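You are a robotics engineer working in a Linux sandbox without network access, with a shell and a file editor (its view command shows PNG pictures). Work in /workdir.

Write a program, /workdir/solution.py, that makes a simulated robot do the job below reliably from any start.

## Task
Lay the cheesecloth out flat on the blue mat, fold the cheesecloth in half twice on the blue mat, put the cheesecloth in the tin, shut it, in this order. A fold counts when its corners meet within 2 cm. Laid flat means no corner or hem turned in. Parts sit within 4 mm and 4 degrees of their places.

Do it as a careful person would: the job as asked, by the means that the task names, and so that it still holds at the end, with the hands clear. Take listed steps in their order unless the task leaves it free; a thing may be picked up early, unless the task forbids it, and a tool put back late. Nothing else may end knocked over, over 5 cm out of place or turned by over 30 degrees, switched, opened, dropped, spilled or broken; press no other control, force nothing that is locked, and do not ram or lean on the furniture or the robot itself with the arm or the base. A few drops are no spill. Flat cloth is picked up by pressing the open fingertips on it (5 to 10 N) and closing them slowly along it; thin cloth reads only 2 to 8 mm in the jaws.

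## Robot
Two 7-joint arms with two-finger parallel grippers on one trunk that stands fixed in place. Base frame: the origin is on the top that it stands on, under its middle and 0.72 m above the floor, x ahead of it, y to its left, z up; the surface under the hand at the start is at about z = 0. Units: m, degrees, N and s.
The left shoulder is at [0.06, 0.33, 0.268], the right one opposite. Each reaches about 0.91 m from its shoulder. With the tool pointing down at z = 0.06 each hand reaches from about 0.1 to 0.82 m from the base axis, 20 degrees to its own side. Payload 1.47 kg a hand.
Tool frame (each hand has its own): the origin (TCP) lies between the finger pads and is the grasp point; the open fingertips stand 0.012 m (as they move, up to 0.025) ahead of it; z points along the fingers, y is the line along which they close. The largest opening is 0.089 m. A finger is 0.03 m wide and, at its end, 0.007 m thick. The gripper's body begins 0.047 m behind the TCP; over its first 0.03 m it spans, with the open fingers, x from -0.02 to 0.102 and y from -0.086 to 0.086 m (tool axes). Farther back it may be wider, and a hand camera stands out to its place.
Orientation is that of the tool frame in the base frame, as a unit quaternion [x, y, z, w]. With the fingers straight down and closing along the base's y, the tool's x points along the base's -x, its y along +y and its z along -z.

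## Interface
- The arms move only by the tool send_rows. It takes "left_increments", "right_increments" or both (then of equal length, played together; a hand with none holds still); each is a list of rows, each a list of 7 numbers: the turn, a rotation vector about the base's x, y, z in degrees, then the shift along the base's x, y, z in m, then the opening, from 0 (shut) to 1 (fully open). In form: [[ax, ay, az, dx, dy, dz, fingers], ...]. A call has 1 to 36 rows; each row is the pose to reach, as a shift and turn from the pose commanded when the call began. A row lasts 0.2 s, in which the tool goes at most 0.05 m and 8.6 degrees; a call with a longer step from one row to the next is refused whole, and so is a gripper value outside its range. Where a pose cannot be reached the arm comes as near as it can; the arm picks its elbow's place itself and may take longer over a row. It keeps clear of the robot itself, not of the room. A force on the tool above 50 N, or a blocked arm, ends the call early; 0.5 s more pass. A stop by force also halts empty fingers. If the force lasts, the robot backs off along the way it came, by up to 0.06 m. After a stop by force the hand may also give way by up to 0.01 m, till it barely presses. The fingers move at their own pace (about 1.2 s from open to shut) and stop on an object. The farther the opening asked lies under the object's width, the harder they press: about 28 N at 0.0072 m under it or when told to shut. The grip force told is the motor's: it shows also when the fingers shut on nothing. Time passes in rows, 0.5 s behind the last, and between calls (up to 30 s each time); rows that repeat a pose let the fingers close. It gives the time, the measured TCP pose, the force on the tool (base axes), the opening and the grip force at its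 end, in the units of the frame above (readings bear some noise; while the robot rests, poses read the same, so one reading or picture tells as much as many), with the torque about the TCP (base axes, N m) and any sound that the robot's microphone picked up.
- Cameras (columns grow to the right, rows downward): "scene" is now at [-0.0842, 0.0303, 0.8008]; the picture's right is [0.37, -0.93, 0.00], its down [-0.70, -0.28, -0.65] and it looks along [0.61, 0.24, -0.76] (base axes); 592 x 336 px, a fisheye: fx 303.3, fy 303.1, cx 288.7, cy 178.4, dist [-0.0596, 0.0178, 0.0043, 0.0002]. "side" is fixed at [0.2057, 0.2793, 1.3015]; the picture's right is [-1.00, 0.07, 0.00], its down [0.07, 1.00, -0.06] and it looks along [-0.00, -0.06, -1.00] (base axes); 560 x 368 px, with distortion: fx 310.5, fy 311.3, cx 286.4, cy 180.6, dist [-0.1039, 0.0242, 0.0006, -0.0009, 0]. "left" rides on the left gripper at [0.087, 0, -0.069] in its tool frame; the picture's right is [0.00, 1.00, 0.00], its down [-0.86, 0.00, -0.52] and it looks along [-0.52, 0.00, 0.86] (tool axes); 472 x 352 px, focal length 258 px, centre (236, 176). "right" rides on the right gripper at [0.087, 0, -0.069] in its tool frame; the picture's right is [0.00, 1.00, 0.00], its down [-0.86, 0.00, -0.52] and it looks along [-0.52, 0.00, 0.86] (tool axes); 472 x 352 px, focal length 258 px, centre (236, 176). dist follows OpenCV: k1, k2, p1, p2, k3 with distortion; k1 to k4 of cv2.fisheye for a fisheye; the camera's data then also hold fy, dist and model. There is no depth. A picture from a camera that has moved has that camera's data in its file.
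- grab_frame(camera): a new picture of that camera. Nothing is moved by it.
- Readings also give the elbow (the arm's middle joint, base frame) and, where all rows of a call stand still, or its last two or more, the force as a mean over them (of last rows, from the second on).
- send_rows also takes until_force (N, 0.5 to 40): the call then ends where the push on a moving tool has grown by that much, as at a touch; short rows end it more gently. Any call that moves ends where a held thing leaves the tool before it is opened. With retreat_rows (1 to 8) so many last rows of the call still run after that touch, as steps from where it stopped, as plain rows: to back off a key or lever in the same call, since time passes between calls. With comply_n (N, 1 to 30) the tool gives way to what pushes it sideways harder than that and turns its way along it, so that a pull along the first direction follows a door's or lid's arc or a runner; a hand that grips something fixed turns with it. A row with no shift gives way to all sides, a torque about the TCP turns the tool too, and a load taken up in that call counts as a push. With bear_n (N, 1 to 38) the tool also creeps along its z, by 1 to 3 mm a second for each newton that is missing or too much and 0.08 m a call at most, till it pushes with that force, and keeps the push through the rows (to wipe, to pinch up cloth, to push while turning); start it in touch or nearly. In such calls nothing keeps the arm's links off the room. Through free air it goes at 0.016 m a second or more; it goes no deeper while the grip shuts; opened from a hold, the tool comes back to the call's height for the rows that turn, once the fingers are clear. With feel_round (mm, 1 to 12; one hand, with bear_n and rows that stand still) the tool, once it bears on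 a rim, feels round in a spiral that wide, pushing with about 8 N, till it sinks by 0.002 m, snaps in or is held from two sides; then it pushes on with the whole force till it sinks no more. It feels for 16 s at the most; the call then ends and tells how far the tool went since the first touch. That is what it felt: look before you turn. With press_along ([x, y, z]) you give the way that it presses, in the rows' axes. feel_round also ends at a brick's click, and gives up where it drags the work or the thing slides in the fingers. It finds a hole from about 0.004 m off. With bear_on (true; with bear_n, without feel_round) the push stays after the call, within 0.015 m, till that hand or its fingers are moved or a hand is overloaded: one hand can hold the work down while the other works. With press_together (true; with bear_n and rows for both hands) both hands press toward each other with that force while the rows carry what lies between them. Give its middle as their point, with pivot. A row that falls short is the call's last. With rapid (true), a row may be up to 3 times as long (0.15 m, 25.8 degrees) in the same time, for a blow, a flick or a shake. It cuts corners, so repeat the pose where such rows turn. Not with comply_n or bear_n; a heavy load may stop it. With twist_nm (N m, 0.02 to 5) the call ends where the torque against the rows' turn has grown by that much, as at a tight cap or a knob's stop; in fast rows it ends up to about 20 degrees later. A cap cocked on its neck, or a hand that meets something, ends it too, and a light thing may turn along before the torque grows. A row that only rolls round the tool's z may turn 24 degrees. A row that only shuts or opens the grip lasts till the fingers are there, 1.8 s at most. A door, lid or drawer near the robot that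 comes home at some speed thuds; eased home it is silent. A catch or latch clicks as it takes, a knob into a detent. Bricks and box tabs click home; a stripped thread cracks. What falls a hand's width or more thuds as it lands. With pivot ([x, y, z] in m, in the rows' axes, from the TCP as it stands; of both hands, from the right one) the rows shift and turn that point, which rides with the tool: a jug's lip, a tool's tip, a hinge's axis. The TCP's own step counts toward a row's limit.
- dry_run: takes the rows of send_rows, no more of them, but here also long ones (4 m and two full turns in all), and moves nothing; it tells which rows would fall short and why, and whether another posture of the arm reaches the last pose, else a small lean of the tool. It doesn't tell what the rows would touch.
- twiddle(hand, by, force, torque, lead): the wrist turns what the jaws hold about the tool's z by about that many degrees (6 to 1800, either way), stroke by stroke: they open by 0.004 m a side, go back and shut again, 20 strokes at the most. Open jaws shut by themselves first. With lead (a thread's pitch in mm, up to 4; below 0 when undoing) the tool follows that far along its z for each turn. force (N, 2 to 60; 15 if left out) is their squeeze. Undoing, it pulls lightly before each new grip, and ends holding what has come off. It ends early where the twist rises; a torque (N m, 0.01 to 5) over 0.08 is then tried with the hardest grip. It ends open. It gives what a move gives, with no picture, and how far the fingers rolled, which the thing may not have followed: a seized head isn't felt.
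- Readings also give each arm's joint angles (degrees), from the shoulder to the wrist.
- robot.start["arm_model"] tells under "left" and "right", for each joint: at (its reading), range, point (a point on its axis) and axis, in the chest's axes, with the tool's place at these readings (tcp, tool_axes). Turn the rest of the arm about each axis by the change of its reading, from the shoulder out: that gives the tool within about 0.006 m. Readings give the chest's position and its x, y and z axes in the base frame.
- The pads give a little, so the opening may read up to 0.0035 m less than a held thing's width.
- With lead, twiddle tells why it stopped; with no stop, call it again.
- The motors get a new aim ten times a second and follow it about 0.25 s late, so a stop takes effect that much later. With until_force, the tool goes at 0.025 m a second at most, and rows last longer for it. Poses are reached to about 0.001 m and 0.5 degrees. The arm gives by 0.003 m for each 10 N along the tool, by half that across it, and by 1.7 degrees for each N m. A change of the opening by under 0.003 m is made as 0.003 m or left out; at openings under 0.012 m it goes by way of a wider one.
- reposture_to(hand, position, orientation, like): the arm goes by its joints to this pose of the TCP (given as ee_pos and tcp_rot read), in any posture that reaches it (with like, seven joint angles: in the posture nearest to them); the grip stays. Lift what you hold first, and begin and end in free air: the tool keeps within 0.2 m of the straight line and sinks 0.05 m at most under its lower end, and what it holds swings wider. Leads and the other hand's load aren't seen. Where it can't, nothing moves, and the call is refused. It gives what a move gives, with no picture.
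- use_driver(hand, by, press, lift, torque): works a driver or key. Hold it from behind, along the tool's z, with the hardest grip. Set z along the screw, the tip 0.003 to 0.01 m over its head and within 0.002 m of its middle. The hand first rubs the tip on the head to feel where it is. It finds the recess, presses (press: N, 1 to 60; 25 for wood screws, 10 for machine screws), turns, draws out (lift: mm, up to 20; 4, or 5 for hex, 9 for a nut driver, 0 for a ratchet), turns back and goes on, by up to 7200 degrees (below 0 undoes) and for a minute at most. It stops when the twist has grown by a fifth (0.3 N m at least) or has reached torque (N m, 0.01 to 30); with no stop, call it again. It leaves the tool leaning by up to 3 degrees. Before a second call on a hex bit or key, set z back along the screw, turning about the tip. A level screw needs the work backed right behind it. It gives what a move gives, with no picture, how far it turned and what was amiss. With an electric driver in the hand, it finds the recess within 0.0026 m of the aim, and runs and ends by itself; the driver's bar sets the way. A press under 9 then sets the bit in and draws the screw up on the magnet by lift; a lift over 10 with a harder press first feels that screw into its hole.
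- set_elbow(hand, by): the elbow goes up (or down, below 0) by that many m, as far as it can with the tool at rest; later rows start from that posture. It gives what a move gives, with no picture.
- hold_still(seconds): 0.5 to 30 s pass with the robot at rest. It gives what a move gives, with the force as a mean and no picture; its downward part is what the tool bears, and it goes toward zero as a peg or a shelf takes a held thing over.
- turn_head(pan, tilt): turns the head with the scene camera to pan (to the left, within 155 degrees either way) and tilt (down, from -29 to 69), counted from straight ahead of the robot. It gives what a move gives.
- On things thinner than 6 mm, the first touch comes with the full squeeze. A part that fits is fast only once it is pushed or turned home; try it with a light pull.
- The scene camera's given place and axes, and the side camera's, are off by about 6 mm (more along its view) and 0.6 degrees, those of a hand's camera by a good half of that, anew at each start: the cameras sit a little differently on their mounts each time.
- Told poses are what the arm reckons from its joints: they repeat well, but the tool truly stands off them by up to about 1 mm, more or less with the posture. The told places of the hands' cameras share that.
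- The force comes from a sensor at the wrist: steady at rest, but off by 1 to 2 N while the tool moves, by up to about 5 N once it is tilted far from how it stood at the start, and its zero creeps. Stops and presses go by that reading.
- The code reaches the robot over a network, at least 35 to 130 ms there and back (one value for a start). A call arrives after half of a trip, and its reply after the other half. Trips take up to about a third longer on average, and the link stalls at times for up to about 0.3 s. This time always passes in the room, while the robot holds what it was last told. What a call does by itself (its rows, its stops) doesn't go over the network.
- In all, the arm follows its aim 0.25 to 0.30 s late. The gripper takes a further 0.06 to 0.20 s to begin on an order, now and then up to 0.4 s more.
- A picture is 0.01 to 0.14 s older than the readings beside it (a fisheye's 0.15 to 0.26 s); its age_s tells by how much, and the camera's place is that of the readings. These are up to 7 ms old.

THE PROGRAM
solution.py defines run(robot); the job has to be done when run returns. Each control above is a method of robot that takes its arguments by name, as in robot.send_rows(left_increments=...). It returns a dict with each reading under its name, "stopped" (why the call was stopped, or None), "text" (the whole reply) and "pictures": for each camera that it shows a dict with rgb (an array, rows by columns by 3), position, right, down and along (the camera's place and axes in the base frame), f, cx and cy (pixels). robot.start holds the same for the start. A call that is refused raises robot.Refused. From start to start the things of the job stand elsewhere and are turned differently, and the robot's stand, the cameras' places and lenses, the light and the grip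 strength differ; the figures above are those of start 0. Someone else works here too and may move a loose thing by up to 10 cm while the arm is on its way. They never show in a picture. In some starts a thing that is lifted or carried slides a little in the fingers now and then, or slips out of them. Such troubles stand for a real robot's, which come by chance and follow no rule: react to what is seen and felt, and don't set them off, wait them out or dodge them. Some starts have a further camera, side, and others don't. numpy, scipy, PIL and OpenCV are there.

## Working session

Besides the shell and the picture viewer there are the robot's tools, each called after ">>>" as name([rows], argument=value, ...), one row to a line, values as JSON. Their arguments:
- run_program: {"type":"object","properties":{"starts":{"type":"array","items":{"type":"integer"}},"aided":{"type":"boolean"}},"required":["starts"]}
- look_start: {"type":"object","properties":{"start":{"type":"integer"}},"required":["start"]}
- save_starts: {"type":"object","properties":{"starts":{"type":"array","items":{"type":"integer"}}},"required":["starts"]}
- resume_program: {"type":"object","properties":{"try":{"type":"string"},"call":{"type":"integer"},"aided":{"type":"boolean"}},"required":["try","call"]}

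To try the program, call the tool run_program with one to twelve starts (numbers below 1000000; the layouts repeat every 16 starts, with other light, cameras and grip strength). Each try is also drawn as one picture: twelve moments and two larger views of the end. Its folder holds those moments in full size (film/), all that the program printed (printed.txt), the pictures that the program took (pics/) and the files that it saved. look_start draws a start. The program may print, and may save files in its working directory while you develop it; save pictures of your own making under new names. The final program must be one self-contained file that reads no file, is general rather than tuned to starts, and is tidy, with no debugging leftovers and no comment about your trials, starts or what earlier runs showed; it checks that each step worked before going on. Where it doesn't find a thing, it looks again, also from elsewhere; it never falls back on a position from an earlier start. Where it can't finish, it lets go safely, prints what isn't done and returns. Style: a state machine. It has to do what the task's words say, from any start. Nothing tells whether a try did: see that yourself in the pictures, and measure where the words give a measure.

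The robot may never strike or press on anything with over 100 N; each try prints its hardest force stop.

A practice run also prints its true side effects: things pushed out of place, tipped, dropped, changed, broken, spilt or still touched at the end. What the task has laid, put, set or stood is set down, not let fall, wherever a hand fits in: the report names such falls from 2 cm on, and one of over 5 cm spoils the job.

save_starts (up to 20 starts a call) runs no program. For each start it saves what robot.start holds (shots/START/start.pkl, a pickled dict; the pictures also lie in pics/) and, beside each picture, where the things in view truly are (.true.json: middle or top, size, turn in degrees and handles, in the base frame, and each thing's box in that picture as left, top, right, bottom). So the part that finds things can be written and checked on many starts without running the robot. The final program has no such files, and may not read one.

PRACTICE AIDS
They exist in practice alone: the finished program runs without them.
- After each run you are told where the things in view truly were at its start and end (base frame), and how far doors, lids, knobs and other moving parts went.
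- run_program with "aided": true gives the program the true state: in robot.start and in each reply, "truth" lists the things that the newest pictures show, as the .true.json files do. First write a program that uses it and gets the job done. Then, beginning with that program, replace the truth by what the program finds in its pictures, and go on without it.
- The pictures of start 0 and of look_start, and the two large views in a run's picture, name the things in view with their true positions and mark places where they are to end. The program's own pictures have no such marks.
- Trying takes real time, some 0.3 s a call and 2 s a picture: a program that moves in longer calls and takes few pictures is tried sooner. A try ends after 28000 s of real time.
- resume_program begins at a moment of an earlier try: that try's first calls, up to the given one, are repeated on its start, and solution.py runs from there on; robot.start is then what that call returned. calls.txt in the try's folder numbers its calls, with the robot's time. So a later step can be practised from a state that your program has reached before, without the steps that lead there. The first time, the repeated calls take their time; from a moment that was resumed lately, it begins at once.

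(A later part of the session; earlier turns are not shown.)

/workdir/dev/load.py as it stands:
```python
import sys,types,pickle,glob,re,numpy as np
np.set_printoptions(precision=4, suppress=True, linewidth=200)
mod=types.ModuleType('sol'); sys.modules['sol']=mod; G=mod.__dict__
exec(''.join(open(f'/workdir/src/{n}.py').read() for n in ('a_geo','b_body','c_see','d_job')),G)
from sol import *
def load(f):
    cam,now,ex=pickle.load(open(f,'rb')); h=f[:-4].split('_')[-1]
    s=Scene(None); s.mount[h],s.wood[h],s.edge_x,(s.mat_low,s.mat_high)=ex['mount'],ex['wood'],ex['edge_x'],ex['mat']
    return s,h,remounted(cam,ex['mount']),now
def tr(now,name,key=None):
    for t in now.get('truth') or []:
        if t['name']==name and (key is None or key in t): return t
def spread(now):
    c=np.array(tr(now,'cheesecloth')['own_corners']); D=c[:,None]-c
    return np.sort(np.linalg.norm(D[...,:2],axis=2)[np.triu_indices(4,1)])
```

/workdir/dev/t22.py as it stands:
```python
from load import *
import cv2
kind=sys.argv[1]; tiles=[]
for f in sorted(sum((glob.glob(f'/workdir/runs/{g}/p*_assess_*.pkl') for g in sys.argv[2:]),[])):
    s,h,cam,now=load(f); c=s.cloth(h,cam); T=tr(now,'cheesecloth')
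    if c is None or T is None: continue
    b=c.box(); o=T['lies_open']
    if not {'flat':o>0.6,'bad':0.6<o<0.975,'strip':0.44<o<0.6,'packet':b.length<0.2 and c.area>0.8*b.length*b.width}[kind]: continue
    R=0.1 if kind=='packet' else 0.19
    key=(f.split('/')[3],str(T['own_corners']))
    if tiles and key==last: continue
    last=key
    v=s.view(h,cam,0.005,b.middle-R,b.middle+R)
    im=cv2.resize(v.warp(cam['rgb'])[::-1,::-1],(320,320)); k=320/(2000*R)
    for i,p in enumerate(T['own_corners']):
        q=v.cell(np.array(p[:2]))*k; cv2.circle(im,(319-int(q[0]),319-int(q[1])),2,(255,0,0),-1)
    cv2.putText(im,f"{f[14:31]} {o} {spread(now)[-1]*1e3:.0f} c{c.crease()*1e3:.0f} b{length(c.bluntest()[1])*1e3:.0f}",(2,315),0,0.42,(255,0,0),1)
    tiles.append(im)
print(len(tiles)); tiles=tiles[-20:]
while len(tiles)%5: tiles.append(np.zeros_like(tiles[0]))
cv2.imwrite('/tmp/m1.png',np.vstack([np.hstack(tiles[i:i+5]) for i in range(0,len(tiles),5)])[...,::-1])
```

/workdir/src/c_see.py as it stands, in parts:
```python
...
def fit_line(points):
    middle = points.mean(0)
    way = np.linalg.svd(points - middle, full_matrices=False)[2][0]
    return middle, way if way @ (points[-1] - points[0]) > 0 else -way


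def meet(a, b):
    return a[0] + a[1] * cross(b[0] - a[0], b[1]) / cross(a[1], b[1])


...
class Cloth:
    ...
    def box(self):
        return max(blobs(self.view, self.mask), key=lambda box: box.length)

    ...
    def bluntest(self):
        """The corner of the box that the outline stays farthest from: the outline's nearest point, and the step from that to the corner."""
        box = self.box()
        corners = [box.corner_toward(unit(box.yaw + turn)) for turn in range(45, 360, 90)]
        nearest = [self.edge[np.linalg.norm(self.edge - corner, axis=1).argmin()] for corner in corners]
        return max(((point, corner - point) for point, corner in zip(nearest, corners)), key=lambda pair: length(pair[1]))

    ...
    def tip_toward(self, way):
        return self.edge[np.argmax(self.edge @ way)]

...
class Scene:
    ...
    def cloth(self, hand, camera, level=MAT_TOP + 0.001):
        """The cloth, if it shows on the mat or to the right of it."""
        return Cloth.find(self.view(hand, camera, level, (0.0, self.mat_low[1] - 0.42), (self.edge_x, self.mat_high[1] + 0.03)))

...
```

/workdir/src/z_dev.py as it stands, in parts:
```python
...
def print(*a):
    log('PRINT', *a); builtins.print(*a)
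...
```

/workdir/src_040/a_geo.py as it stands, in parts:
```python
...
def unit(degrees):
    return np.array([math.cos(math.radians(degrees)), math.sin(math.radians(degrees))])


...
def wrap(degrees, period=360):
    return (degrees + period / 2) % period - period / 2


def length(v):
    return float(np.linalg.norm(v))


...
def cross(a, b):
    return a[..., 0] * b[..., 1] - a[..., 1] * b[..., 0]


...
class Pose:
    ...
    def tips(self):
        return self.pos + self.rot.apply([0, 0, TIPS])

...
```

```bash
cd /workdir; for d in runs/035_* runs/037_* runs/038_* runs/039_*; do l=$(grep -E "^RES (rub|scoop|carry|freed|unscoop)" $d/log.txt | head -3 | sed -E 's/hand \[[^]]*\] //' | cut -c5-120); [ -n "$l" ] && echo "$d $(grep -m1 '^RES' $d/log.txt | cut -c1-30)" && echo "$l"; done; grep -A6 "== fold_twice" runs/037_start184/log.txt | cut -c1-200;  grep -A8 "== fold_twice" runs/035_start164/log.txt | cut -c1-200; grep -A8 "== fold_twice" runs/035_start167/log.txt | cut -c1-200; grep -A8 "== fold_twice" runs/034_start158/log.txt | cut -c1-200;  grep -A8 "== fold_twice" runs/034_start157/log.txt | cut -c1-200
```

```text
runs/035_start164 RES 0.04 20 0.035
rub lr [0.459 0.375 0.004] [[6, -3, 1], [-6, -258, 4], [-9, -259, 0]] 2D 259 3D 259 g 0.0043 0.005 11.6 [0.06, -0.05
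rub l [0.444 0.359 0.004] [[3, -5, 1], [-3, 9, 20], [-7, 10, 21]] 2D 18 3D 27 g 0.005 0.0888 10.9 [0.02, 0.19, -0.05
rub l [0.444 0.36  0.004] [[4, -6, 2], [-5, 9, 17], [-6, 10, 20]] 2D 19 3D 26 g 0.0043 0.0888 12.9 [-0.01, 0.21, -0.
runs/035_start165 RES 0.04 0 0.05
rub lr [0.461 0.367 0.004] [[5, -2, 1], [5, -262, 4], [-3, -262, 0]] 2D 262 3D 262 g 0.0065 0.0107 11.5 [0.0, 0.11, 
rub r [0.461 0.367 0.004] [[5, -2, 1], [5, -262, 4], [-2, -262, 0]] 2D 262 3D 262 g 0.0065 0.0107 11.4 [0.02, 0.1, 0
rub r [0.461 0.367 0.004] [[5, -2, 1], [5, -262, 4], [-2, -262, 0]] 2D 262 3D 262 g 0.0065 0.0115 11.5 [0.04, 0.1, 0
runs/035_start166 RES 0.03 0 0.05
rub lr [0.462 0.315 0.004] [[0, -1, 2], [7, -267, 13], [-10, -269, -1]] 2D 269 3D 269 g 0.0039 0.0028 12.4 [0.04, 0.
rub l [0.433 0.295 0.005] [[-2, 4, 4], [8, 1, 17], [5, -1, 16]] 2D 10 3D 19 g 0.0044 0.0888 11.9 [0.02, 0.14, -0.02]
freed [0.439 0.58  0.021] [[5, 12, 0], [18, 9, 12], [3, -9, 13]] 2D 23 3D 25 g 0.0237 0.0888 0.0 [0.12, 0.02, -0.05]
runs/035_start167 RES 0.04 20 0.05
rub lr [0.452 0.378 0.004] [[2, -5, 1], [0, -262, 25], [-10, -263, 0]] 2D 263 3D 263 g 0.0044 0.0029 12.4 [0.06, -0.
rub l [0.426 0.353 0.009] [[3, -2, -3], [4, 3, 11], [5, 8, 37]] 2D 10 3D 41 g 0.0053 0.0889 12.6 [0.11, -0.05, -0.04
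freed [0.396 0.638 0.021] [[2, -1, -5], [5, 5, 9], [0, -6, 32]] 2D 12 3D 37 g 0.0244 0.0889 -0.2 [-0.04, -0.04, 0.01
runs/035_start168 RES 0.04 0 0.045
rub lr [0.453 0.371 0.004] [[6, 1, 2], [8, -263, 8], [-1, -261, 0]] 2D 264 3D 264 g 0.0077 0.0112 11.2 [-0.11, 0.15,
rub lr [0.453 0.374 0.004] [[7, 0, 2], [9, -264, 6], [0, -264, 0]] 2D 264 3D 264 g 0.0064 0.0112 12.2 [-0.09, 0.16, 
rub r [0.453 0.374 0.004] [[7, 0, 2], [9, -264, 6], [0, -263, 0]] 2D 264 3D 264 g 0.0064 0.0112 12.3 [-0.06, 0.18, 0
runs/035_start169 RES 0.03 0 0.045
rub lr [0.46  0.319 0.004] [[8, 0, 5], [5, -268, 4], [-1, -268, 0]] 2D 268 3D 268 g 0.006 0.0033 12.7 [-0.04, 0.06, 
runs/035_start170 RES 0.04 20 0.045
rub lr [0.461 0.32  0.004] [[3, -1, 4], [-7, -258, 5], [-12, -259, 0]] 2D 259 3D 259 g 0.0048 0.0044 12.0 [0.15, -0.
rub l [0.436 0.304 0.005] [[3, 0, 7], [2, 11, 32], [2, 10, 38]] 2D 11 3D 39 g 0.0044 0.0887 11.3 [0.13, 0.05, -0.08]
freed [0.454 0.587 0.026] [[6, 1, 0], [-1, 7, 18], [-4, 1, 20]] 2D 10 3D 22 g 0.0235 0.0887 0.7 [0.15, 0.05, -0.06]
runs/035_start173 RES 0.04 20 0.055
rub lr [0.444 0.272 0.004] [[12, -6, 1], [-2, -263, 4], [-13, -267, 0]] 2D 267 3D 267 g 0.0043 0.0056 12.2 [0.03, -0
runs/035_start174 RES 0.04 0 0.035
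rub lr [0.461 0.269 0.004] [[5, -3, 0], [1, -267, 28], [-7, -264, 0]] 2D 267 3D 268 g 0.0088 0.0035 12.7 [-0.22, 0.0
rub l [0.461 0.269 0.004] [[5, -3, 0], [3, -262, 29], [-9, -260, 0]] 2D 262 3D 264 g 0.0045 0.0035 12.3 [-0.07, 0.0,
rub l [0.444 0.249 0.004] [[3, -5, 1], [4, 1, 18], [1, 3, 20]] 2D 8 3D 21 g 0.0045 0.0888 10.5 [-0.11, 0.02, 0.04]
runs/037_start176 RES 30
rub lr [0.446 0.305 0.011] [[7, 15, -3], [0, -236, -5], [-16, -241, -6]] 2D 257 3D 257 g 0.0035 0.0104 13.1 [0.14, -
rub l [0.443 0.338 0.004] [[-5, 3, 0], [-8, 6, 9], [2, 8, 27]] 2D 10 3D 28 g 0.0041 0.0887 11.9 [-0.08, 0.06, -0.01]
freed [0.44  0.372 0.004] [[2, -21, 2], [11, 7, 21], [21, -6, 24]] 2D 29 3D 35 g 0.0397 0.0887 -0.2 [0.03, -0.03, -0
runs/037_start178 RES 20
rub lr [0.449 0.371 0.014] [[-11, -258, 8], [-23, -263, 1], [-11, 0, -10]] 2D 264 3D 264 g 0.0036 0.0052 13.3 [-0.01
runs/037_start179 RES 30
rub lr [0.44  0.383 0.004] [[2, -8, 9], [4, -257, 28], [-6, -258, 1]] 2D 258 3D 259 g 0.0036 0.0115 11.7 [0.09, -0.0
rub l [0.431 0.384 0.004] [[6, -3, 9], [0, 2, 10], [10, 1, 33]] 2D 10 3D 34 g 0.0044 0.0888 13.1 [0.04, 0.16, -0.06]
freed [0.397 0.639 0.014] [[9, -6, 4], [8, 1, 12], [17, -8, 27]] 2D 19 3D 33 g 0.0239 0.0888 -0.5 [-0.07, 0.09, 0.0]
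runs/037_start180 RES 8
rub lr [0.445 0.369 0.004] [[6, 0, 4], [-3, -259, 2], [-8, -260, 0]] 2D 260 3D 260 g 0.0059 0.0099 12.2 [-0.04, 0.03
rub l [0.424 0.362 0.005] [[3, -1, 1], [10, 6, 31], [15, -7, 30]] 2D 17 3D 34 g 0.0068 0.0887 12.7 [0.12, 0.1, -0.07
freed [0.453 0.639 0.005] [[3, -4, 0], [7, 0, 29], [9, -13, 32]] 2D 16 3D 36 g 0.0245 0.0887 0.3 [0.01, -0.03, -0.01
runs/037_start183 RES 8
rub lr [0.439 0.372 0.004] [[11, -3, 1], [-2, -260, 4], [-13, -264, 0]] 2D 264 3D 264 g 0.0036 0.0112 12.1 [0.08, 0.
rub l [0.416 0.359 0.005] [[6, -6, -1], [13, -4, 21], [15, -3, 37]] 2D 15 3D 40 g 0.0048 0.0888 13.7 [0.16, 0.11, -0
freed [0.394 0.642 0.022] [[5, -2, -10], [14, -1, 18], [16, -10, 21]] 2D 19 3D 34 g 0.0237 0.0888 -0.2 [-0.01, -0.01
runs/037_start184 RES 20
rub lr [0.443 0.378 0.004] [[7, -4, 0], [-7, -261, 5], [-18, -264, 0]] 2D 265 3D 265 g 0.004 0.0044 12.5 [0.11, 0.06
rub l [0.43  0.369 0.005] [[8, -5, 1], [6, 1, 12], [9, 4, 34]] 2D 10 3D 35 g 0.0048 0.0889 13.2 [0.1, 0.14, -0.07]
freed [0.391 0.638 0.021] [[13, -1, -10], [12, 6, 7], [14, -6, 25]] 2D 15 3D 35 g 0.0235 0.0889 -0.5 [0.0, 0.12, -0.
runs/037_start185 RES 30
rub lr [0.448 0.321 0.004] [[7, 0, 7], [1, -260, 25], [-15, -262, 0]] 2D 263 3D 263 g 0.0036 0.0036 11.5 [0.04, 0.03
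rub l [0.434 0.316 0.005] [[7, -3, 4], [4, 0, 4], [-3, 16, 47]] 2D 21 3D 50 g 0.0052 0.0888 11.8 [-0.02, 0.04, -0.02
freed [0.461 0.58  0.005] [[2, -1, 14], [-3, 3, 15], [-4, 16, 45]] 2D 18 3D 48 g 0.0239 0.0888 -0.3 [-0.08, -0.07, 0
runs/037_start189 RES 8
rub lr [0.443 0.271 0.004] [[7, 0, 1], [0, -259, 27], [-20, -264, 0]] 2D 265 3D 265 g 0.0046 0.0105 12.6 [0.04, 0.05
runs/037_start190 RES 20
rub lr [0.453 0.27  0.004] [[3, -3, 2], [-8, -261, 29], [-19, -261, 0]] 2D 262 3D 263 g 0.0036 0.0036 15.0 [0.16, 0.
runs/038_start183 RES strip hand [0.425 0.226 0.
scooped [0.461 0.35  0.004] [[11, -5, 1], [0, -256, 2], [-8, -254, 0]] 2D 256 3D 256 g 0.0032 0.0888 12.6 [-0.03, -0
runs/039_start183 RES W
scooped [0.44  0.37  0.004] [[12, -3, 1], [-3, -259, 2], [-13, -262, 0]] 2D 262 3D 262 g 0.0044 0.0036 11.6 [0.06, -
scooped [0.445 0.371 0.004] [[11, -6, 1], [11, 6, 12], [-9, -4, 14]] 2D 22 3D 24 g 0.0036 0.0888 1.0 [-0.04, -0.03, 
freed [0.398 0.603 0.005] [[3, 39, 0], [23, 59, 7], [25, 53, 14]] 2D 63 3D 64 g 0.0268 0.0888 -0.3 [0.0, -0.01, 0.0]
164.6 == fold_twice (stage 2; call 75)
171.2 pic 14 fold_twice own [[0.441, 0.383, 0.004], [0.447, 0.378, 0.004], [0.447, 0.083, 0.006], [0.443, 0.084, 0.004]] open 0.52 top 0.019
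     B([0.3686 0.1702] yaw 89.0 0.1811 x 0.1662 top 0.0000) fill 0.791 sight 0.51 sides [0.164 0.18  0.159 0.159]
RES rub lr hand [0.428 0.116 0.004] [0.443 0.378 0.004] [[7, -4, 0], [-7, -261, 5], [-18, -264, 0]] 2D 265 3D 265 g 0.004 0.0044 12.5 [0.11, 0.06, -0.01]
     scoop 0.004 left [0.428  0.1162 0.0043]
     scoop 0.0044 right [0.3246 0.1169 0.0074]
177.6 pic 15 fold_twice own [[0.444, 0.378, 0.004], [0.45, 0.374, 0.004], [0.433, 0.161, 0.057], [0.422, 0.158, 0.051]] open 0.39 top 0.073
--
407.9 == fold_twice (stage 2; call 192)
415.2 pic 32 fold_twice own [[0.447, 0.085, 0.009], [0.441, 0.085, 0.009], [0.441, 0.382, 0.004], [0.446, 0.375, 0.013]] open 0.52 top 0.021
     B([0.3665 0.1711] yaw 90.0 0.1800 x 0.1710 top 0.0000) fill 0.791 sight 0.51 sides [0.165 0.178 0.16  0.16 ]
RES rub lr hand [0.427 0.114 0.004] [0.446 0.115 0.03 ] [[-13, -1, -14], [-2, 262, -26], [4, 255, -17]] 2D 263 3D 264 g 0.0035 0.0048 12.4 [0.04, 0.01, -0.02]
     scoop 0.0035 left [0.4272 0.1142 0.0043]
     scoop 0.0048 right [0.325  0.1173 0.0077]
     room 0.049
163.5 == fold_twice (stage 2; call 74)
170.3 pic 14 fold_twice own [[0.455, 0.381, 0.004], [0.461, 0.378, 0.005], [0.463, 0.082, 0.006], [0.46, 0.083, 0.004]] open 0.52 top 0.018
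     B([0.3815 0.1736] yaw 90.0 0.1850 x 0.1650 top 0.0000) fill 0.809 sight 0.51 sides [0.164 0.183 0.159 0.166]
RES rub lr hand [0.444 0.116 0.004] [0.459 0.375 0.004] [[6, -3, 1], [-6, -258, 4], [-9, -259, 0]] 2D 259 3D 259 g 0.0043 0.005 11.6 [0.06, -0.05, -0.04]
     scoop 0.0043 left [0.4441 0.1156 0.0041]
     scoop 0.005 right [0.338  0.1195 0.008 ]
177.1 pic 15 fold_twice own [[0.459, 0.375, 0.004], [0.465, 0.372, 0.005], [0.448, 0.16, 0.055], [0.445, 0.159, 0.051]] open 0.39 top 0.07
RES peek hand [0.44  0.159 0.052] [0.459 0.375 0.004] [[6, -3, 1], [-11, -215, 51], [-14, -216, 47]] 2D 216 3D 221 g 0.0036 0.0043 0.4 [-0.03, 0.09, -0.01]
179.8 pic 16 fold_twice own [[0.459, 0.375, 0.004], [0.465, 0.372, 0.005], [0.448, 0.291, 0.074], [0.444, 0.291, 0.069]] open 0.27 top 0.088
169.9 == fold_twice (stage 2; call 76)
176.3 pic 15 fold_twice own [[0.449, 0.382, 0.004], [0.451, 0.377, 0.005], [0.457, 0.085, 0.006], [0.455, 0.083, 0.004]] open 0.52 top 0.017
     B([0.376  0.1709] yaw 90.0 0.1800 x 0.1640 top 0.0000) fill 0.820 sight 0.52 sides [0.162 0.178 0.157 0.165]
RES rub lr hand [0.438 0.115 0.005] [0.452 0.378 0.004] [[2, -5, 1], [0, -262, 25], [-10, -263, 0]] 2D 263 3D 263 g 0.0044 0.0029 12.4 [0.06, -0.06, -0.04]
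     scoop 0.0044 left [0.4377 0.1146 0.0047]
     scoop 0.0029 right [0.3336 0.1189 0.0074]
182.2 pic 16 fold_twice own [[0.452, 0.378, 0.004], [0.454, 0.373, 0.005], [0.448, 0.16, 0.077], [0.437, 0.16, 0.053]] open 0.39 top 0.077
RES peek hand [0.433 0.159 0.052] [0.452 0.378 0.004] [[2, -5, 1], [-4, -218, 73], [-15, -218, 49]] 2D 219 3D 230 g 0.0035 0.0029 0.0 [0.06, -0.01, -0.01]
185.0 pic 17 fold_twice own [[0.452, 0.378, 0.004], [0.454, 0.373, 0.005], [0.452, 0.294, 0.093], [0.438, 0.293, 0.07]] open 0.26 top 0.093
172.5 == fold_twice (stage 2; call 75)
RES fold2 fast 0
RES strip hand [0.367 0.123 0.227] [0.459 0.276 0.004] [[3, -3, 1], [5, -297, 4], [0, -298, 0]] 2D 298 3D 298 g 0.0888 0.0888 0.3 [-0.09, 0.06, -0.04]
178.8 pic 14 fold_twice own [[0.459, 0.276, 0.004], [0.462, 0.273, 0.005], [0.464, -0.021, 0.008], [0.459, -0.022, 0.004]] open 0.51 top 0.016
     B([0.3827 0.104 ] yaw 89.0 0.2500 x 0.1655 top 0.0000) fill 0.710 sight 0.51 sides [0.178 0.248 0.16  0.172]
     scoop 0.0109 left [0.4495 0.0115 0.0046]
     scoop 0.0061 right [0.3403 0.0161 0.0079]
RES scooped hand [0.449 0.012 0.005] [0.464 0.271 0.004] [[2, -3, 1], [1, -267, 19], [-3, -264, 0]] 2D 267 3D 268 g 0.0109 0.0061 12.2 [-0.24, 0.24, 0.09]
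185.4 pic 15 fold_twice own [[0.464, 0.271, 0.004], [0.466, 0.268, 0.005], [0.463, 0.052, 0.069], [0.459, 0.054, 0.048]] open 0.4 top 0.074
171.3 == fold_twice (stage 2; call 75)
RES fold2 fast 1
RES strip hand [0.363 0.124 0.227] [0.452 0.274 0.004] [[3, -2, 1], [6, -296, 2], [-1, -298, 0]] 2D 298 3D 298 g 0.0887 0.0887 -0.2 [0.02, -0.03, -0.01]
     room 0.050
177.6 pic 14 fold_twice own [[0.452, 0.274, 0.004], [0.455, 0.272, 0.005], [0.458, -0.022, 0.006], [0.451, -0.024, 0.004]] open 0.51 top 0.017
     B([0.3766 0.0947] yaw 89.0 0.2411 x 0.1671 top 0.0000) fill 0.690 sight 0.49 sides [0.177 0.239 0.164 0.164]
     scoop 0.0105 left [0.4436 0.0078 0.0046]
     scoop 0.0112 right [0.3363 0.0102 0.0087]
RES scooped hand [0.444 0.008 0.005] [0.457 0.268 0.004] [[3, -2, 1], [3, -266, 7], [-6, -265, 0]] 2D 266 3D 266 g 0.0105 0.0112 12.4 [-0.12, 0.11, 0.08]
```

```bash
cd /workdir/dev; python3 t22.py bad '042_*' '037_*' '035_*' '034_*'; cat t24.py | head -30; for d in 196 201; do grep -E "assess own|crease" ../runs/042_start$d/log.txt | cut -c1-170 | tail -9; done
```

```text
24
from load import *
for d in sorted(sum((glob.glob(f'/workdir/runs/{g}') for g in sys.argv[1:]),[])):
    L=open(d+'/log.txt').read().split('\n'); out=[]
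    ow=lambda l: np.array(eval(re.search(r'own (\[\[.*\]\])',l).group(1)))
    for tag,pat in (('== fold_twice','assess own ['),('== check_stowed','check_stowed own [')):
        i=[k for k,l in enumerate(L) if tag in l]
        k=i and [k for k in range(i[0],len(L)) if pat in L[k]]
        if k:
            c=ow(L[k[0]]); D=c[:,None]-c
            out.append('%-44s 2D %3.0f 3D %3.0f'%(str(((c[1:]-c[0])*1e3).round().astype(int).tolist()).replace(' ',''),np.linalg.norm(D[...,:2],axis=2).max()*1e3,np.linalg.norm(D,axis=2).max()*1e3))
    print(d[14:],' | '.join(out))
     crease 0.000 blunt 0.008
267.9 pic 18 assess own [[0.423, 0.079, 0.004], [0.431, 0.099, 0.004], [0.43, 0.095, 0.008], [0.423, 0.12, 0.007]] open 0.26 top 0.034
273.6 pic 19 assess own [[0.423, 0.079, 0.004], [0.431, 0.099, 0.004], [0.43, 0.095, 0.008], [0.423, 0.12, 0.007]] open 0.26 top 0.034
     crease 0.040 blunt 0.015
358.5 pic 22 assess own [[0.482, 0.398, 0.004], [0.489, 0.111, 0.019], [0.216, 0.094, 0.01], [0.196, 0.364, 0.012]] open 0.96 top 0.021
     crease 0.000 blunt 0.015
401.9 pic 23 assess own [[0.447, 0.379, 0.004], [0.447, 0.088, 0.02], [0.427, 0.068, 0.004], [0.443, 0.362, 0.004]] open 0.54 top 0.02
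     crease 0.000 blunt 0.020
450.4 pic 27 assess own [[0.414, 0.094, 0.006], [0.401, 0.103, 0.018], [0.315, 0.172, 0.017], [0.317, 0.058, 0.014]] open 0.29 top 0.035
232.6 pic 18 assess own [[0.359, -0.004, 0.005], [0.419, 0.039, 0.004], [0.411, 0.057, 0.01], [0.371, 0.117, 0.006]] open 0.31 top 0.034
238.4 pic 19 assess own [[0.359, -0.004, 0.005], [0.419, 0.039, 0.004], [0.411, 0.057, 0.01], [0.371, 0.117, 0.006]] open 0.31 top 0.034
275.3 pic 21 assess own [[0.302, -0.252, 0.003], [0.392, -0.304, 0.013], [0.396, -0.287, 0.011], [0.417, -0.168, 0.003]] open 0.29 top 0.046
479.8 pic 28 assess own [[0.481, 0.353, 0.004], [0.494, 0.059, 0.012], [0.206, 0.038, 0.004], [0.199, 0.321, 0.016]] open 0.98 top 0.016
     crease 0.000 blunt 0.015
527.9 pic 29 assess own [[0.449, 0.325, 0.004], [0.443, 0.03, 0.012], [0.44, 0.023, 0.004], [0.423, 0.306, 0.004]] open 0.51 top 0.019
     crease 0.000 blunt 0.013
578.7 pic 33 assess own [[0.428, 0.028, 0.004], [0.428, 0.045, 0.015], [0.418, 0.067, 0.007], [0.404, 0.027, 0.018]] open 0.27 top 0.033
     crease 0.060 blunt 0.013
```

View /tmp/m1.png

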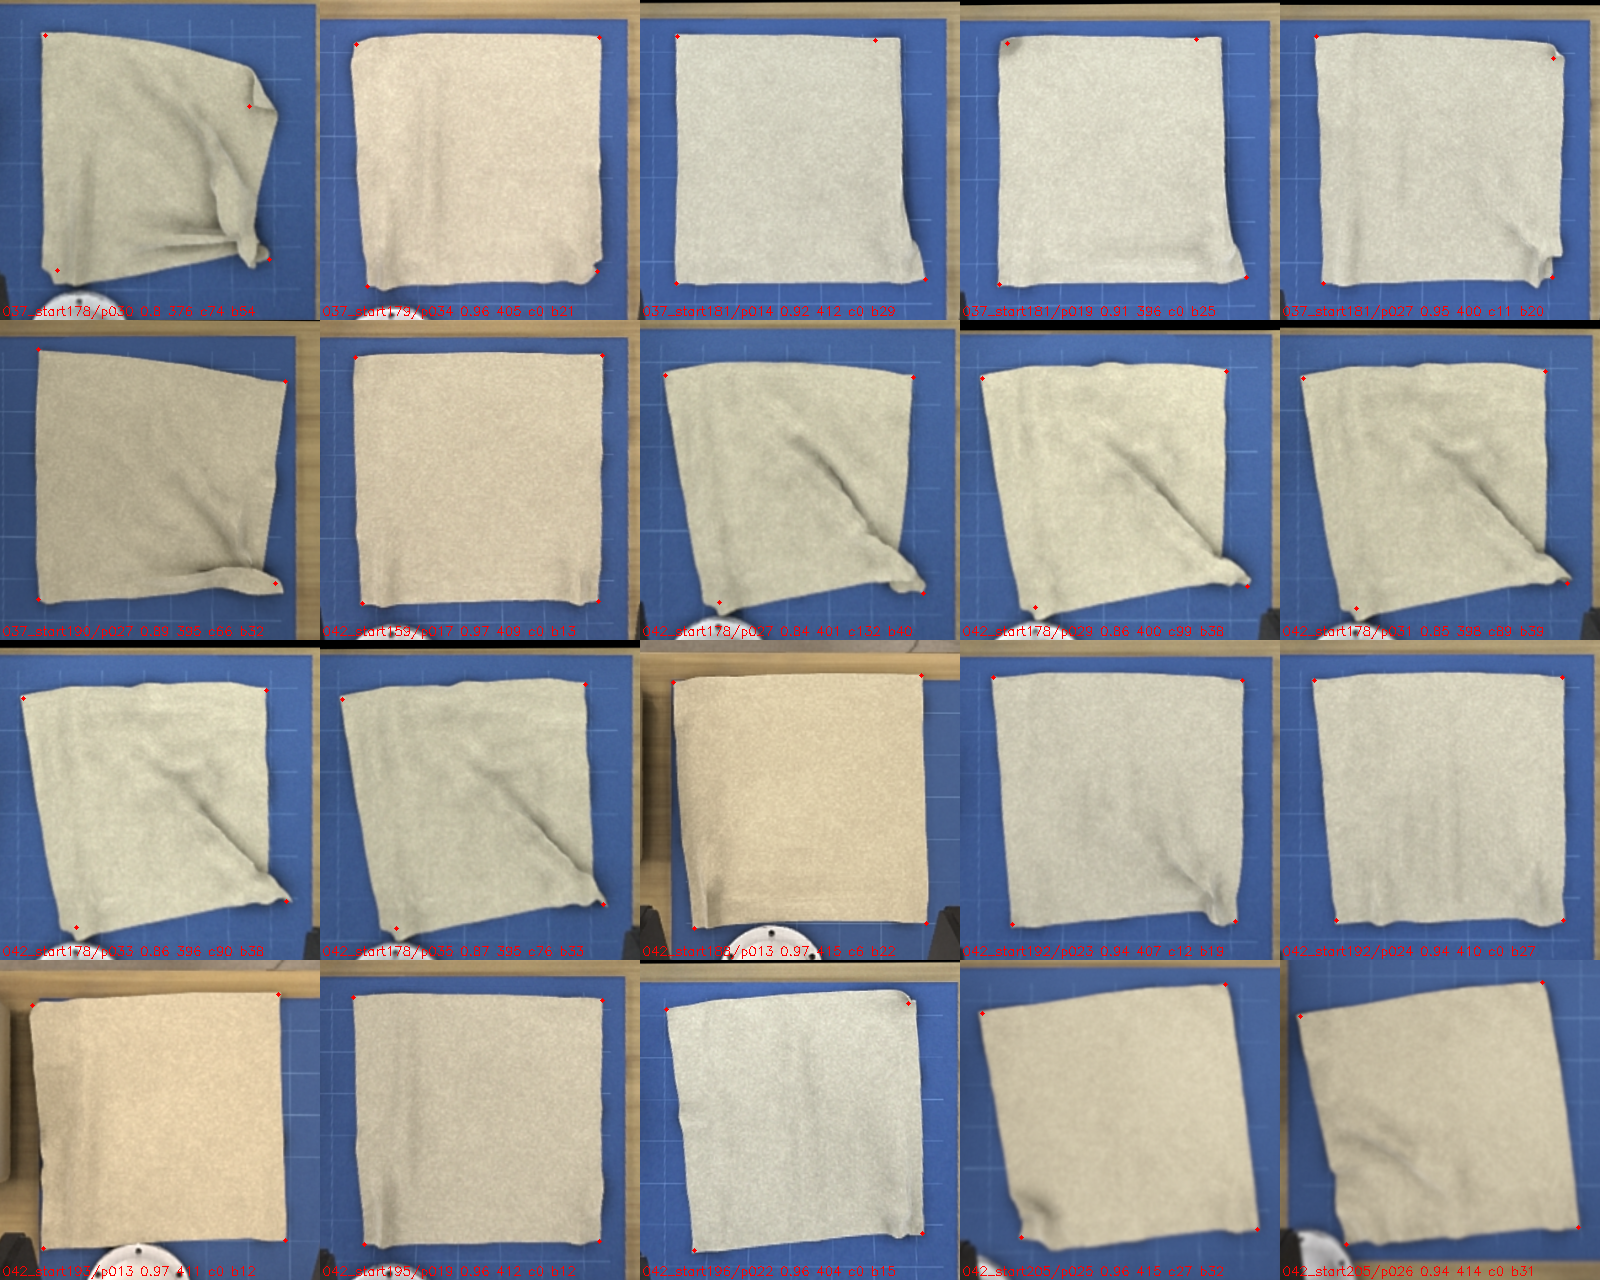

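```bash
cd /workdir/dev; cat > t27.py <<'E'
from load import *
def sharp(c,tip):
    i=np.linalg.norm(c.edge-tip,axis=1).argmin(); n=len(c.edge)
    lines=[fit_line(c.edge[(i+s*np.arange(30,75))%n]) for s in (1,-1)]
    p=meet(*lines); return np.linalg.norm(c.edge-p,axis=1).min(), math.degrees(math.atan2(cross(lines[0][1],lines[1][1]),lines[0][1]@lines[1][1]))
for d in sorted(sum((glob.glob(f'/workdir/runs/{g}') for g in sys.argv[1:]),[])):
    prev=None; last=None
    for f in sorted(glob.glob(d+'/p*_assess_*.pkl')):
        s,h,cam,now=load(f); c=s.cloth(h,cam); T=tr(now,'cheesecloth')
        if c is None or T is None: continue
        b=c.box(); o=T['lies_open']; oc=np.array(T['own_corners'])
        if o>0.9:
            if prev and prev[1]!=str(oc): print(prev[0])
            y=wrap(b.yaw,90); tips=np.array([c.tip_toward(unit(y+t)) for t in (135,-135,-45,45)])
            z=(tips-tips.mean(0))@[1,1j]; I=0.297/2**.5*np.exp(1j*np.radians([135,-135,-45,45])); r=(z*I.conj()).sum(); res=z-I*r/abs(r)
            sh=[sharp(c,t) for t in tips]
            prev=(f"{f[14:31]} {o:.2f} area {c.area/0.297**2:.3f} res {(abs(res)*1e3).round().astype(int)} sh {[round(x[0]*1e3) for x in sh]} ang {[round(x[1]) for x in sh]} z {(oc[:,2].max()*1e3):.0f} b{length(c.bluntest()[1])*1e3:.0f}",str(oc))
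        elif prev:
            extra=''
            if 0.46<o<0.58 and b.length<0.33 and b.width<0.19:
                L=oc[oc[:,1].argsort()]; pr=[(p[p[:,2].argmax()]-p[p[:,2].argmin()]) for p in (L[2:],L[:2])]
                extra=f" -> {b.length*1e3:.0f}x{b.width*1e3:.0f} {[(x*1e3).round().astype(int).tolist() for x in pr]}"
            print(prev[0]+extra); prev=None
    if prev: print(prev[0])
E
python3 t27.py '034_*' '035_*' '037_*' '042_*'
```

```text
034_start150/p013 1.00 area 0.978 res [6 4 5 2] sh [6, 2, 1, 0] ang [86, 88, 90, 92] z 6 b7 -> 306x159 [[8, -1, 1], [6, 0, 1]]
034_start151/p013 1.00 area 0.991 res [5 3 5 2] sh [9, 6, 3, 3] ang [82, 82, 88, 91] z 6 b7 -> 302x155 [[1, -1, 3], [0, 2, 3]]
034_start152/p012 0.99 area 0.988 res [6 3 5 3] sh [5, 4, 1, 5] ang [87, 85, 91, 89] z 9 b8
034_start152/p018 0.98 area 0.976 res [8 9 4 4] sh [5, 3, 5, 2] ang [88, 91, 87, 93] z 7 b9 -> 305x159 [[0, 0, 0], [7, 1, 4]]
034_start153/p012 1.00 area 0.987 res [5 4 4 3] sh [7, 4, 0, 9] ang [84, 84, 92, 85] z 9 b7 -> 306x159 [[7, -3, 1], [5, 0, 4]]
034_start154/p012 0.98 area 0.999 res [2 5 6 1] sh [6, 5, 2, 3] ang [83, 87, 92, 90] z 12 b9 -> 308x159 [[0, 0, 0], [7, 4, 9]]
034_start155/p015 0.99 area 0.983 res [6 7 2 7] sh [6, 3, 3, 5] ang [83, 90, 90, 95] z 6 b12 -> 302x157 [[2, -4, 1], [5, 1, 4]]
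034_start156/p022 0.98 area 0.982 res [15 20  1  8] sh [6, 19, 4, 0] ang [84, 96, 87, 99] z 7 b24
034_start157/p012 1.00 area 0.986 res [5 7 3 5] sh [7, 3, 0, 7] ang [83, 89, 92, 88] z 6 b7 -> 304x153 [[3, -2, 1], [7, 2, 2]]
034_start158/p012 1.00 area 0.994 res [4 3 4 3] sh [5, 6, 1, 5] ang [87, 83, 91, 89] z 5 b6 -> 303x155 [[3, -3, 1], [5, 1, 4]]
034_start159/p014 0.96 area 0.963 res [10 19  5  7] sh [5, 2, 2, 2] ang [84, 122, 89, 90] z 8 b24 -> 306x157 [[2, -1, 5], [8, -3, 7]]
034_start162/p014 1.00 area 0.987 res [5 5 6 3] sh [7, 5, 3, 1] ang [81, 86, 93, 93] z 7 b7 -> 303x156 [[5, -4, 3], [0, 1, 4]]
034_start163/p012 0.99 area 0.987 res [4 7 3 4] sh [5, 2, 2, 3] ang [84, 92, 89, 93] z 7 b8 -> 307x157 [[8, -3, 1], [9, -2, 2]]
035_start164/p012 0.99 area 0.985 res [6 4 5 2] sh [5, 4, 0, 4] ang [86, 85, 93, 89] z 5 b6 -> 303x158 [[6, -3, 1], [3, -1, 2]]
035_start165/p013 0.99 area 0.993 res [5 3 4 2] sh [6, 1, 3, 3] ang [85, 88, 89, 92] z 6 b7 -> 304x158 [[5, -1, 1], [6, 0, 2]]
035_start166/p021 0.99 area 0.997 res [6 3 6 5] sh [7, 6, 4, 2] ang [85, 84, 93, 98] z 4 b10 -> 304x158 [[-1, 0, 2], [0, 0, 0]]
035_start167/p013 0.99 area 0.983 res [6 3 5 5] sh [5, 4, 1, 8] ang [86, 84, 91, 86] z 5 b7 -> 303x158 [[2, -5, 1], [2, 2, 2]]
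035_start168/p012 1.00 area 0.990 res [5 4 3 2] sh [5, 1, 2, 3] ang [88, 89, 89, 91] z 13 b6 -> 307x158 [[7, 1, 2], [5, 1, 11]]
035_start169/p013 1.00 area 0.991 res [4 4 3 3] sh [4, 2, 2, 3] ang [85, 90, 90, 91] z 5 b5 -> 306x156 [[7, 1, 4], [6, -1, 1]]
035_start170/p012 1.00 area 0.992 res [5 4 3 3] sh [5, 4, 1, 3] ang [85, 85, 92, 92] z 9 b6 -> 305x158 [[3, -1, 4], [0, 0, 0]]
035_start173/p012 0.99 area 0.991 res [4 4 3 4] sh [7, 2, 1, 10] ang [85, 86, 93, 87] z 7 b8 -> 307x155 [[12, -5, 1], [8, -1, 3]]
035_start174/p012 1.00 area 0.988 res [3 4 4 4] sh [4, 5, 0, 3] ang [86, 84, 93, 91] z 7 b6 -> 306x160 [[0, 0, 0], [8, 1, 1]]
037_start176/p012 1.00 area 0.984 res [4 4 5 3] sh [5, 5, 2, 5] ang [85, 84, 90, 89] z 8 b7 -> 307x160 [[-7, -15, 2], [0, 0, 0]]
037_start178/p017 0.97 area 0.974 res [12  2 13  3] sh [4, 2, 12, 3] ang [90, 85, 92, 89] z 17 b18 -> 306x158 [[11, 0, 10], [-11, 19, 14]]
037_start179/p013 0.98 area 0.971 res [10 10  5  5] sh [1, 3, 3, 9] ang [90, 86, 90, 89] z 12 b14 -> 304x157 [[3, -8, 9], [4, 2, 8]]
037_start179/p034 0.96 area 0.970 res [14 18  7  8] sh [6, 11, 4, 10] ang [91, 92, 90, 89] z 12 b21
037_start180/p013 0.99 area 0.979 res [9 4 7 1] sh [6, 3, 5, 2] ang [86, 86, 90, 93] z 6 b10 -> 307x158 [[6, -1, 4], [0, 0, 0]]
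037_start181/p016 0.92 area 0.914 res [ 8  3 22 13] sh [7, 10, 1, 2] ang [83, 68, 93, 89] z 9 b30
037_start181/p021 0.91 area 0.910 res [ 6  5 21 17] sh [6, 7, 1, 5] ang [82, 73, 91, 92] z 24 b24
037_start181/p027 0.95 area 0.951 res [15 15 15  6] sh [6, 18, 11, 4] ang [86, 82, 93, 88] z 17 b20
037_start183/p013 1.00 area 0.992 res [4 3 4 1] sh [6, 5, 2, 3] ang [86, 83, 91, 89] z 5 b7 -> 307x159 [[12, -3, 1], [6, -1, 2]]
037_start184/p012 0.99 area 0.980 res [7 5 6 3] sh [6, 2, 2, 2] ang [87, 88, 92, 92] z 7 b10 -> 304x157 [[0, 0, 0], [4, -1, 2]]
037_start184/p030 0.98 area 0.979 res [5 6 6 5] sh [5, 8, 5, 3] ang [86, 83, 89, 90] z 12 b8 -> 303x157 [[5, -7, 9], [0, 0, 0]]
037_start185/p013 0.99 area 0.976 res [7 6 4 2] sh [5, 2, 2, 1] ang [85, 92, 90, 92] z 8 b7 -> 306x157 [[6, 1, 7], [5, 1, 6]]
037_start189/p012 0.99 area 0.985 res [8 5 4 1] sh [2, 5, 1, 4] ang [91, 82, 91, 90] z 9 b10 -> 305x155 [[7, 1, 1], [4, 4, 7]]
037_start190/p012 1.00 area 0.985 res [5 4 5 3] sh [6, 4, 2, 3] ang [87, 84, 90, 92] z 6 b6 -> 302x158 [[2, -2, 2], [6, 1, 4]]
042_start159/p017 0.97 area 0.981 res [ 8 10  2  5] sh [5, 7, 2, 5] ang [88, 85, 89, 90] z 10 b13 -> 308x159 [[0, 0, 0], [7, -3, 8]]
042_start178/p012 0.99 area 0.992 res [3 5 3 3] sh [8, 4, 1, 1] ang [83, 86, 92, 93] z 11 b9 -> 310x159 [[14, -8, 4], [6, -1, 7]]
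042_start181/p014 0.98 area 0.985 res [4 4 4 2] sh [6, 2, 3, 1] ang [83, 87, 90, 92] z 9 b5 -> 305x159 [[9, -3, 10], [0, 0, 0]]
042_start181/p024 0.99 area 0.989 res [5 2 6 2] sh [6, 3, 5, 1] ang [83, 85, 90, 92] z 16 b10 -> 304x158 [[4, -8, 16], [2, 3, 1]]
042_start188/p027 0.97 area 0.958 res [29  4 11 14] sh [0, 5, 3, 0] ang [158, 85, 89, 92] z 8 b41
042_start192/p012 0.99 area 0.988 res [4 5 4 4] sh [6, 1, 3, 5] ang [84, 94, 89, 89] z 8 b6 -> 304x157 [[4, -4, 1], [0, 0, 0]]
042_start192/p023 0.94 area 0.947 res [18 15  8  1] sh [5, 1, 3, 1] ang [87, 85, 94, 89] z 13 b19
042_start192/p024 0.94 area 0.957 res [18 11  8  3] sh [2, 9, 3, 1] ang [95, 80, 93, 91] z 13 b27
042_start192/p025 0.98 area 0.989 res [5 2 6 1] sh [1, 7, 3, 1] ang [89, 85, 93, 91] z 13 b9 -> 308x158 [[6, 2, 11], [0, 0, 0]]
042_start193/p026 0.97 area 0.982 res [2 7 2 7] sh [11, 2, 1, 10] ang [77, 87, 91, 88] z 11 b12
042_start195/p019 0.96 area 0.975 res [11 10  8  1] sh [5, 5, 1, 3] ang [91, 93, 92, 89] z 7 b12 -> 306x159 [[13, -2, 2], [0, 0, 0]]
042_start196/p013 0.99 area 0.978 res [7 8 4 5] sh [5, 1, 2, 4] ang [87, 93, 90, 90] z 10 b8 -> 303x159 [[3, -3, 1], [2, 1, 7]]
042_start196/p022 0.96 area 0.954 res [14 14 12  3] sh [2, 5, 11, 2] ang [90, 86, 92, 91] z 19 b15 -> 313x166 [[0, 0, 0], [20, 20, 16]]
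042_start198/p013 0.99 area 0.980 res [10  7  5  0] sh [1, 1, 2, 3] ang [92, 89, 90, 91] z 9 b14 -> 306x158 [[6, -2, 2], [7, 2, 2]]
042_start201/p012 0.99 area 0.988 res [6 5 4 1] sh [6, 1, 1, 0] ang [88, 88, 89, 92] z 9 b8 -> 301x159 [[5, -4, 7], [6, 0, 4]]
042_start201/p028 0.98 area 0.986 res [10  2  7  4] sh [8, 6, 6, 4] ang [88, 85, 89, 88] z 16 b15 -> 306x158 [[0, 0, 0], [3, 7, 8]]
042_start205/p012 0.99 area 0.988 res [8 6 4 1] sh [6, 6, 2, 4] ang [88, 83, 90, 90] z 6 b12 -> 309x156 [[0, 0, 0], [7, -1, 2]]
042_start205/p025 0.96 area 0.972 res [24  4 12  8] sh [12, 3, 5, 5] ang [108, 84, 93, 84] z 12 b32
042_start205/p027 0.94 area 0.959 res [23  7 11  6] sh [9, 3, 5, 5] ang [90, 86, 93, 84] z 12 b30
042_start206/p012 1.00 area 0.992 res [4 5 3 4] sh [4, 3, 1, 4] ang [88, 89, 90, 92] z 8 b6 -> 304x154 [[3, -1, 1], [8, 2, 7]]
042_start206/p034 0.98 area 0.988 res [3 5 6 4] sh [5, 1, 4, 7] ang [85, 88, 92, 89] z 19 b8 -> 306x154 [[7, -3, 2], [0, 0, 0]]
```

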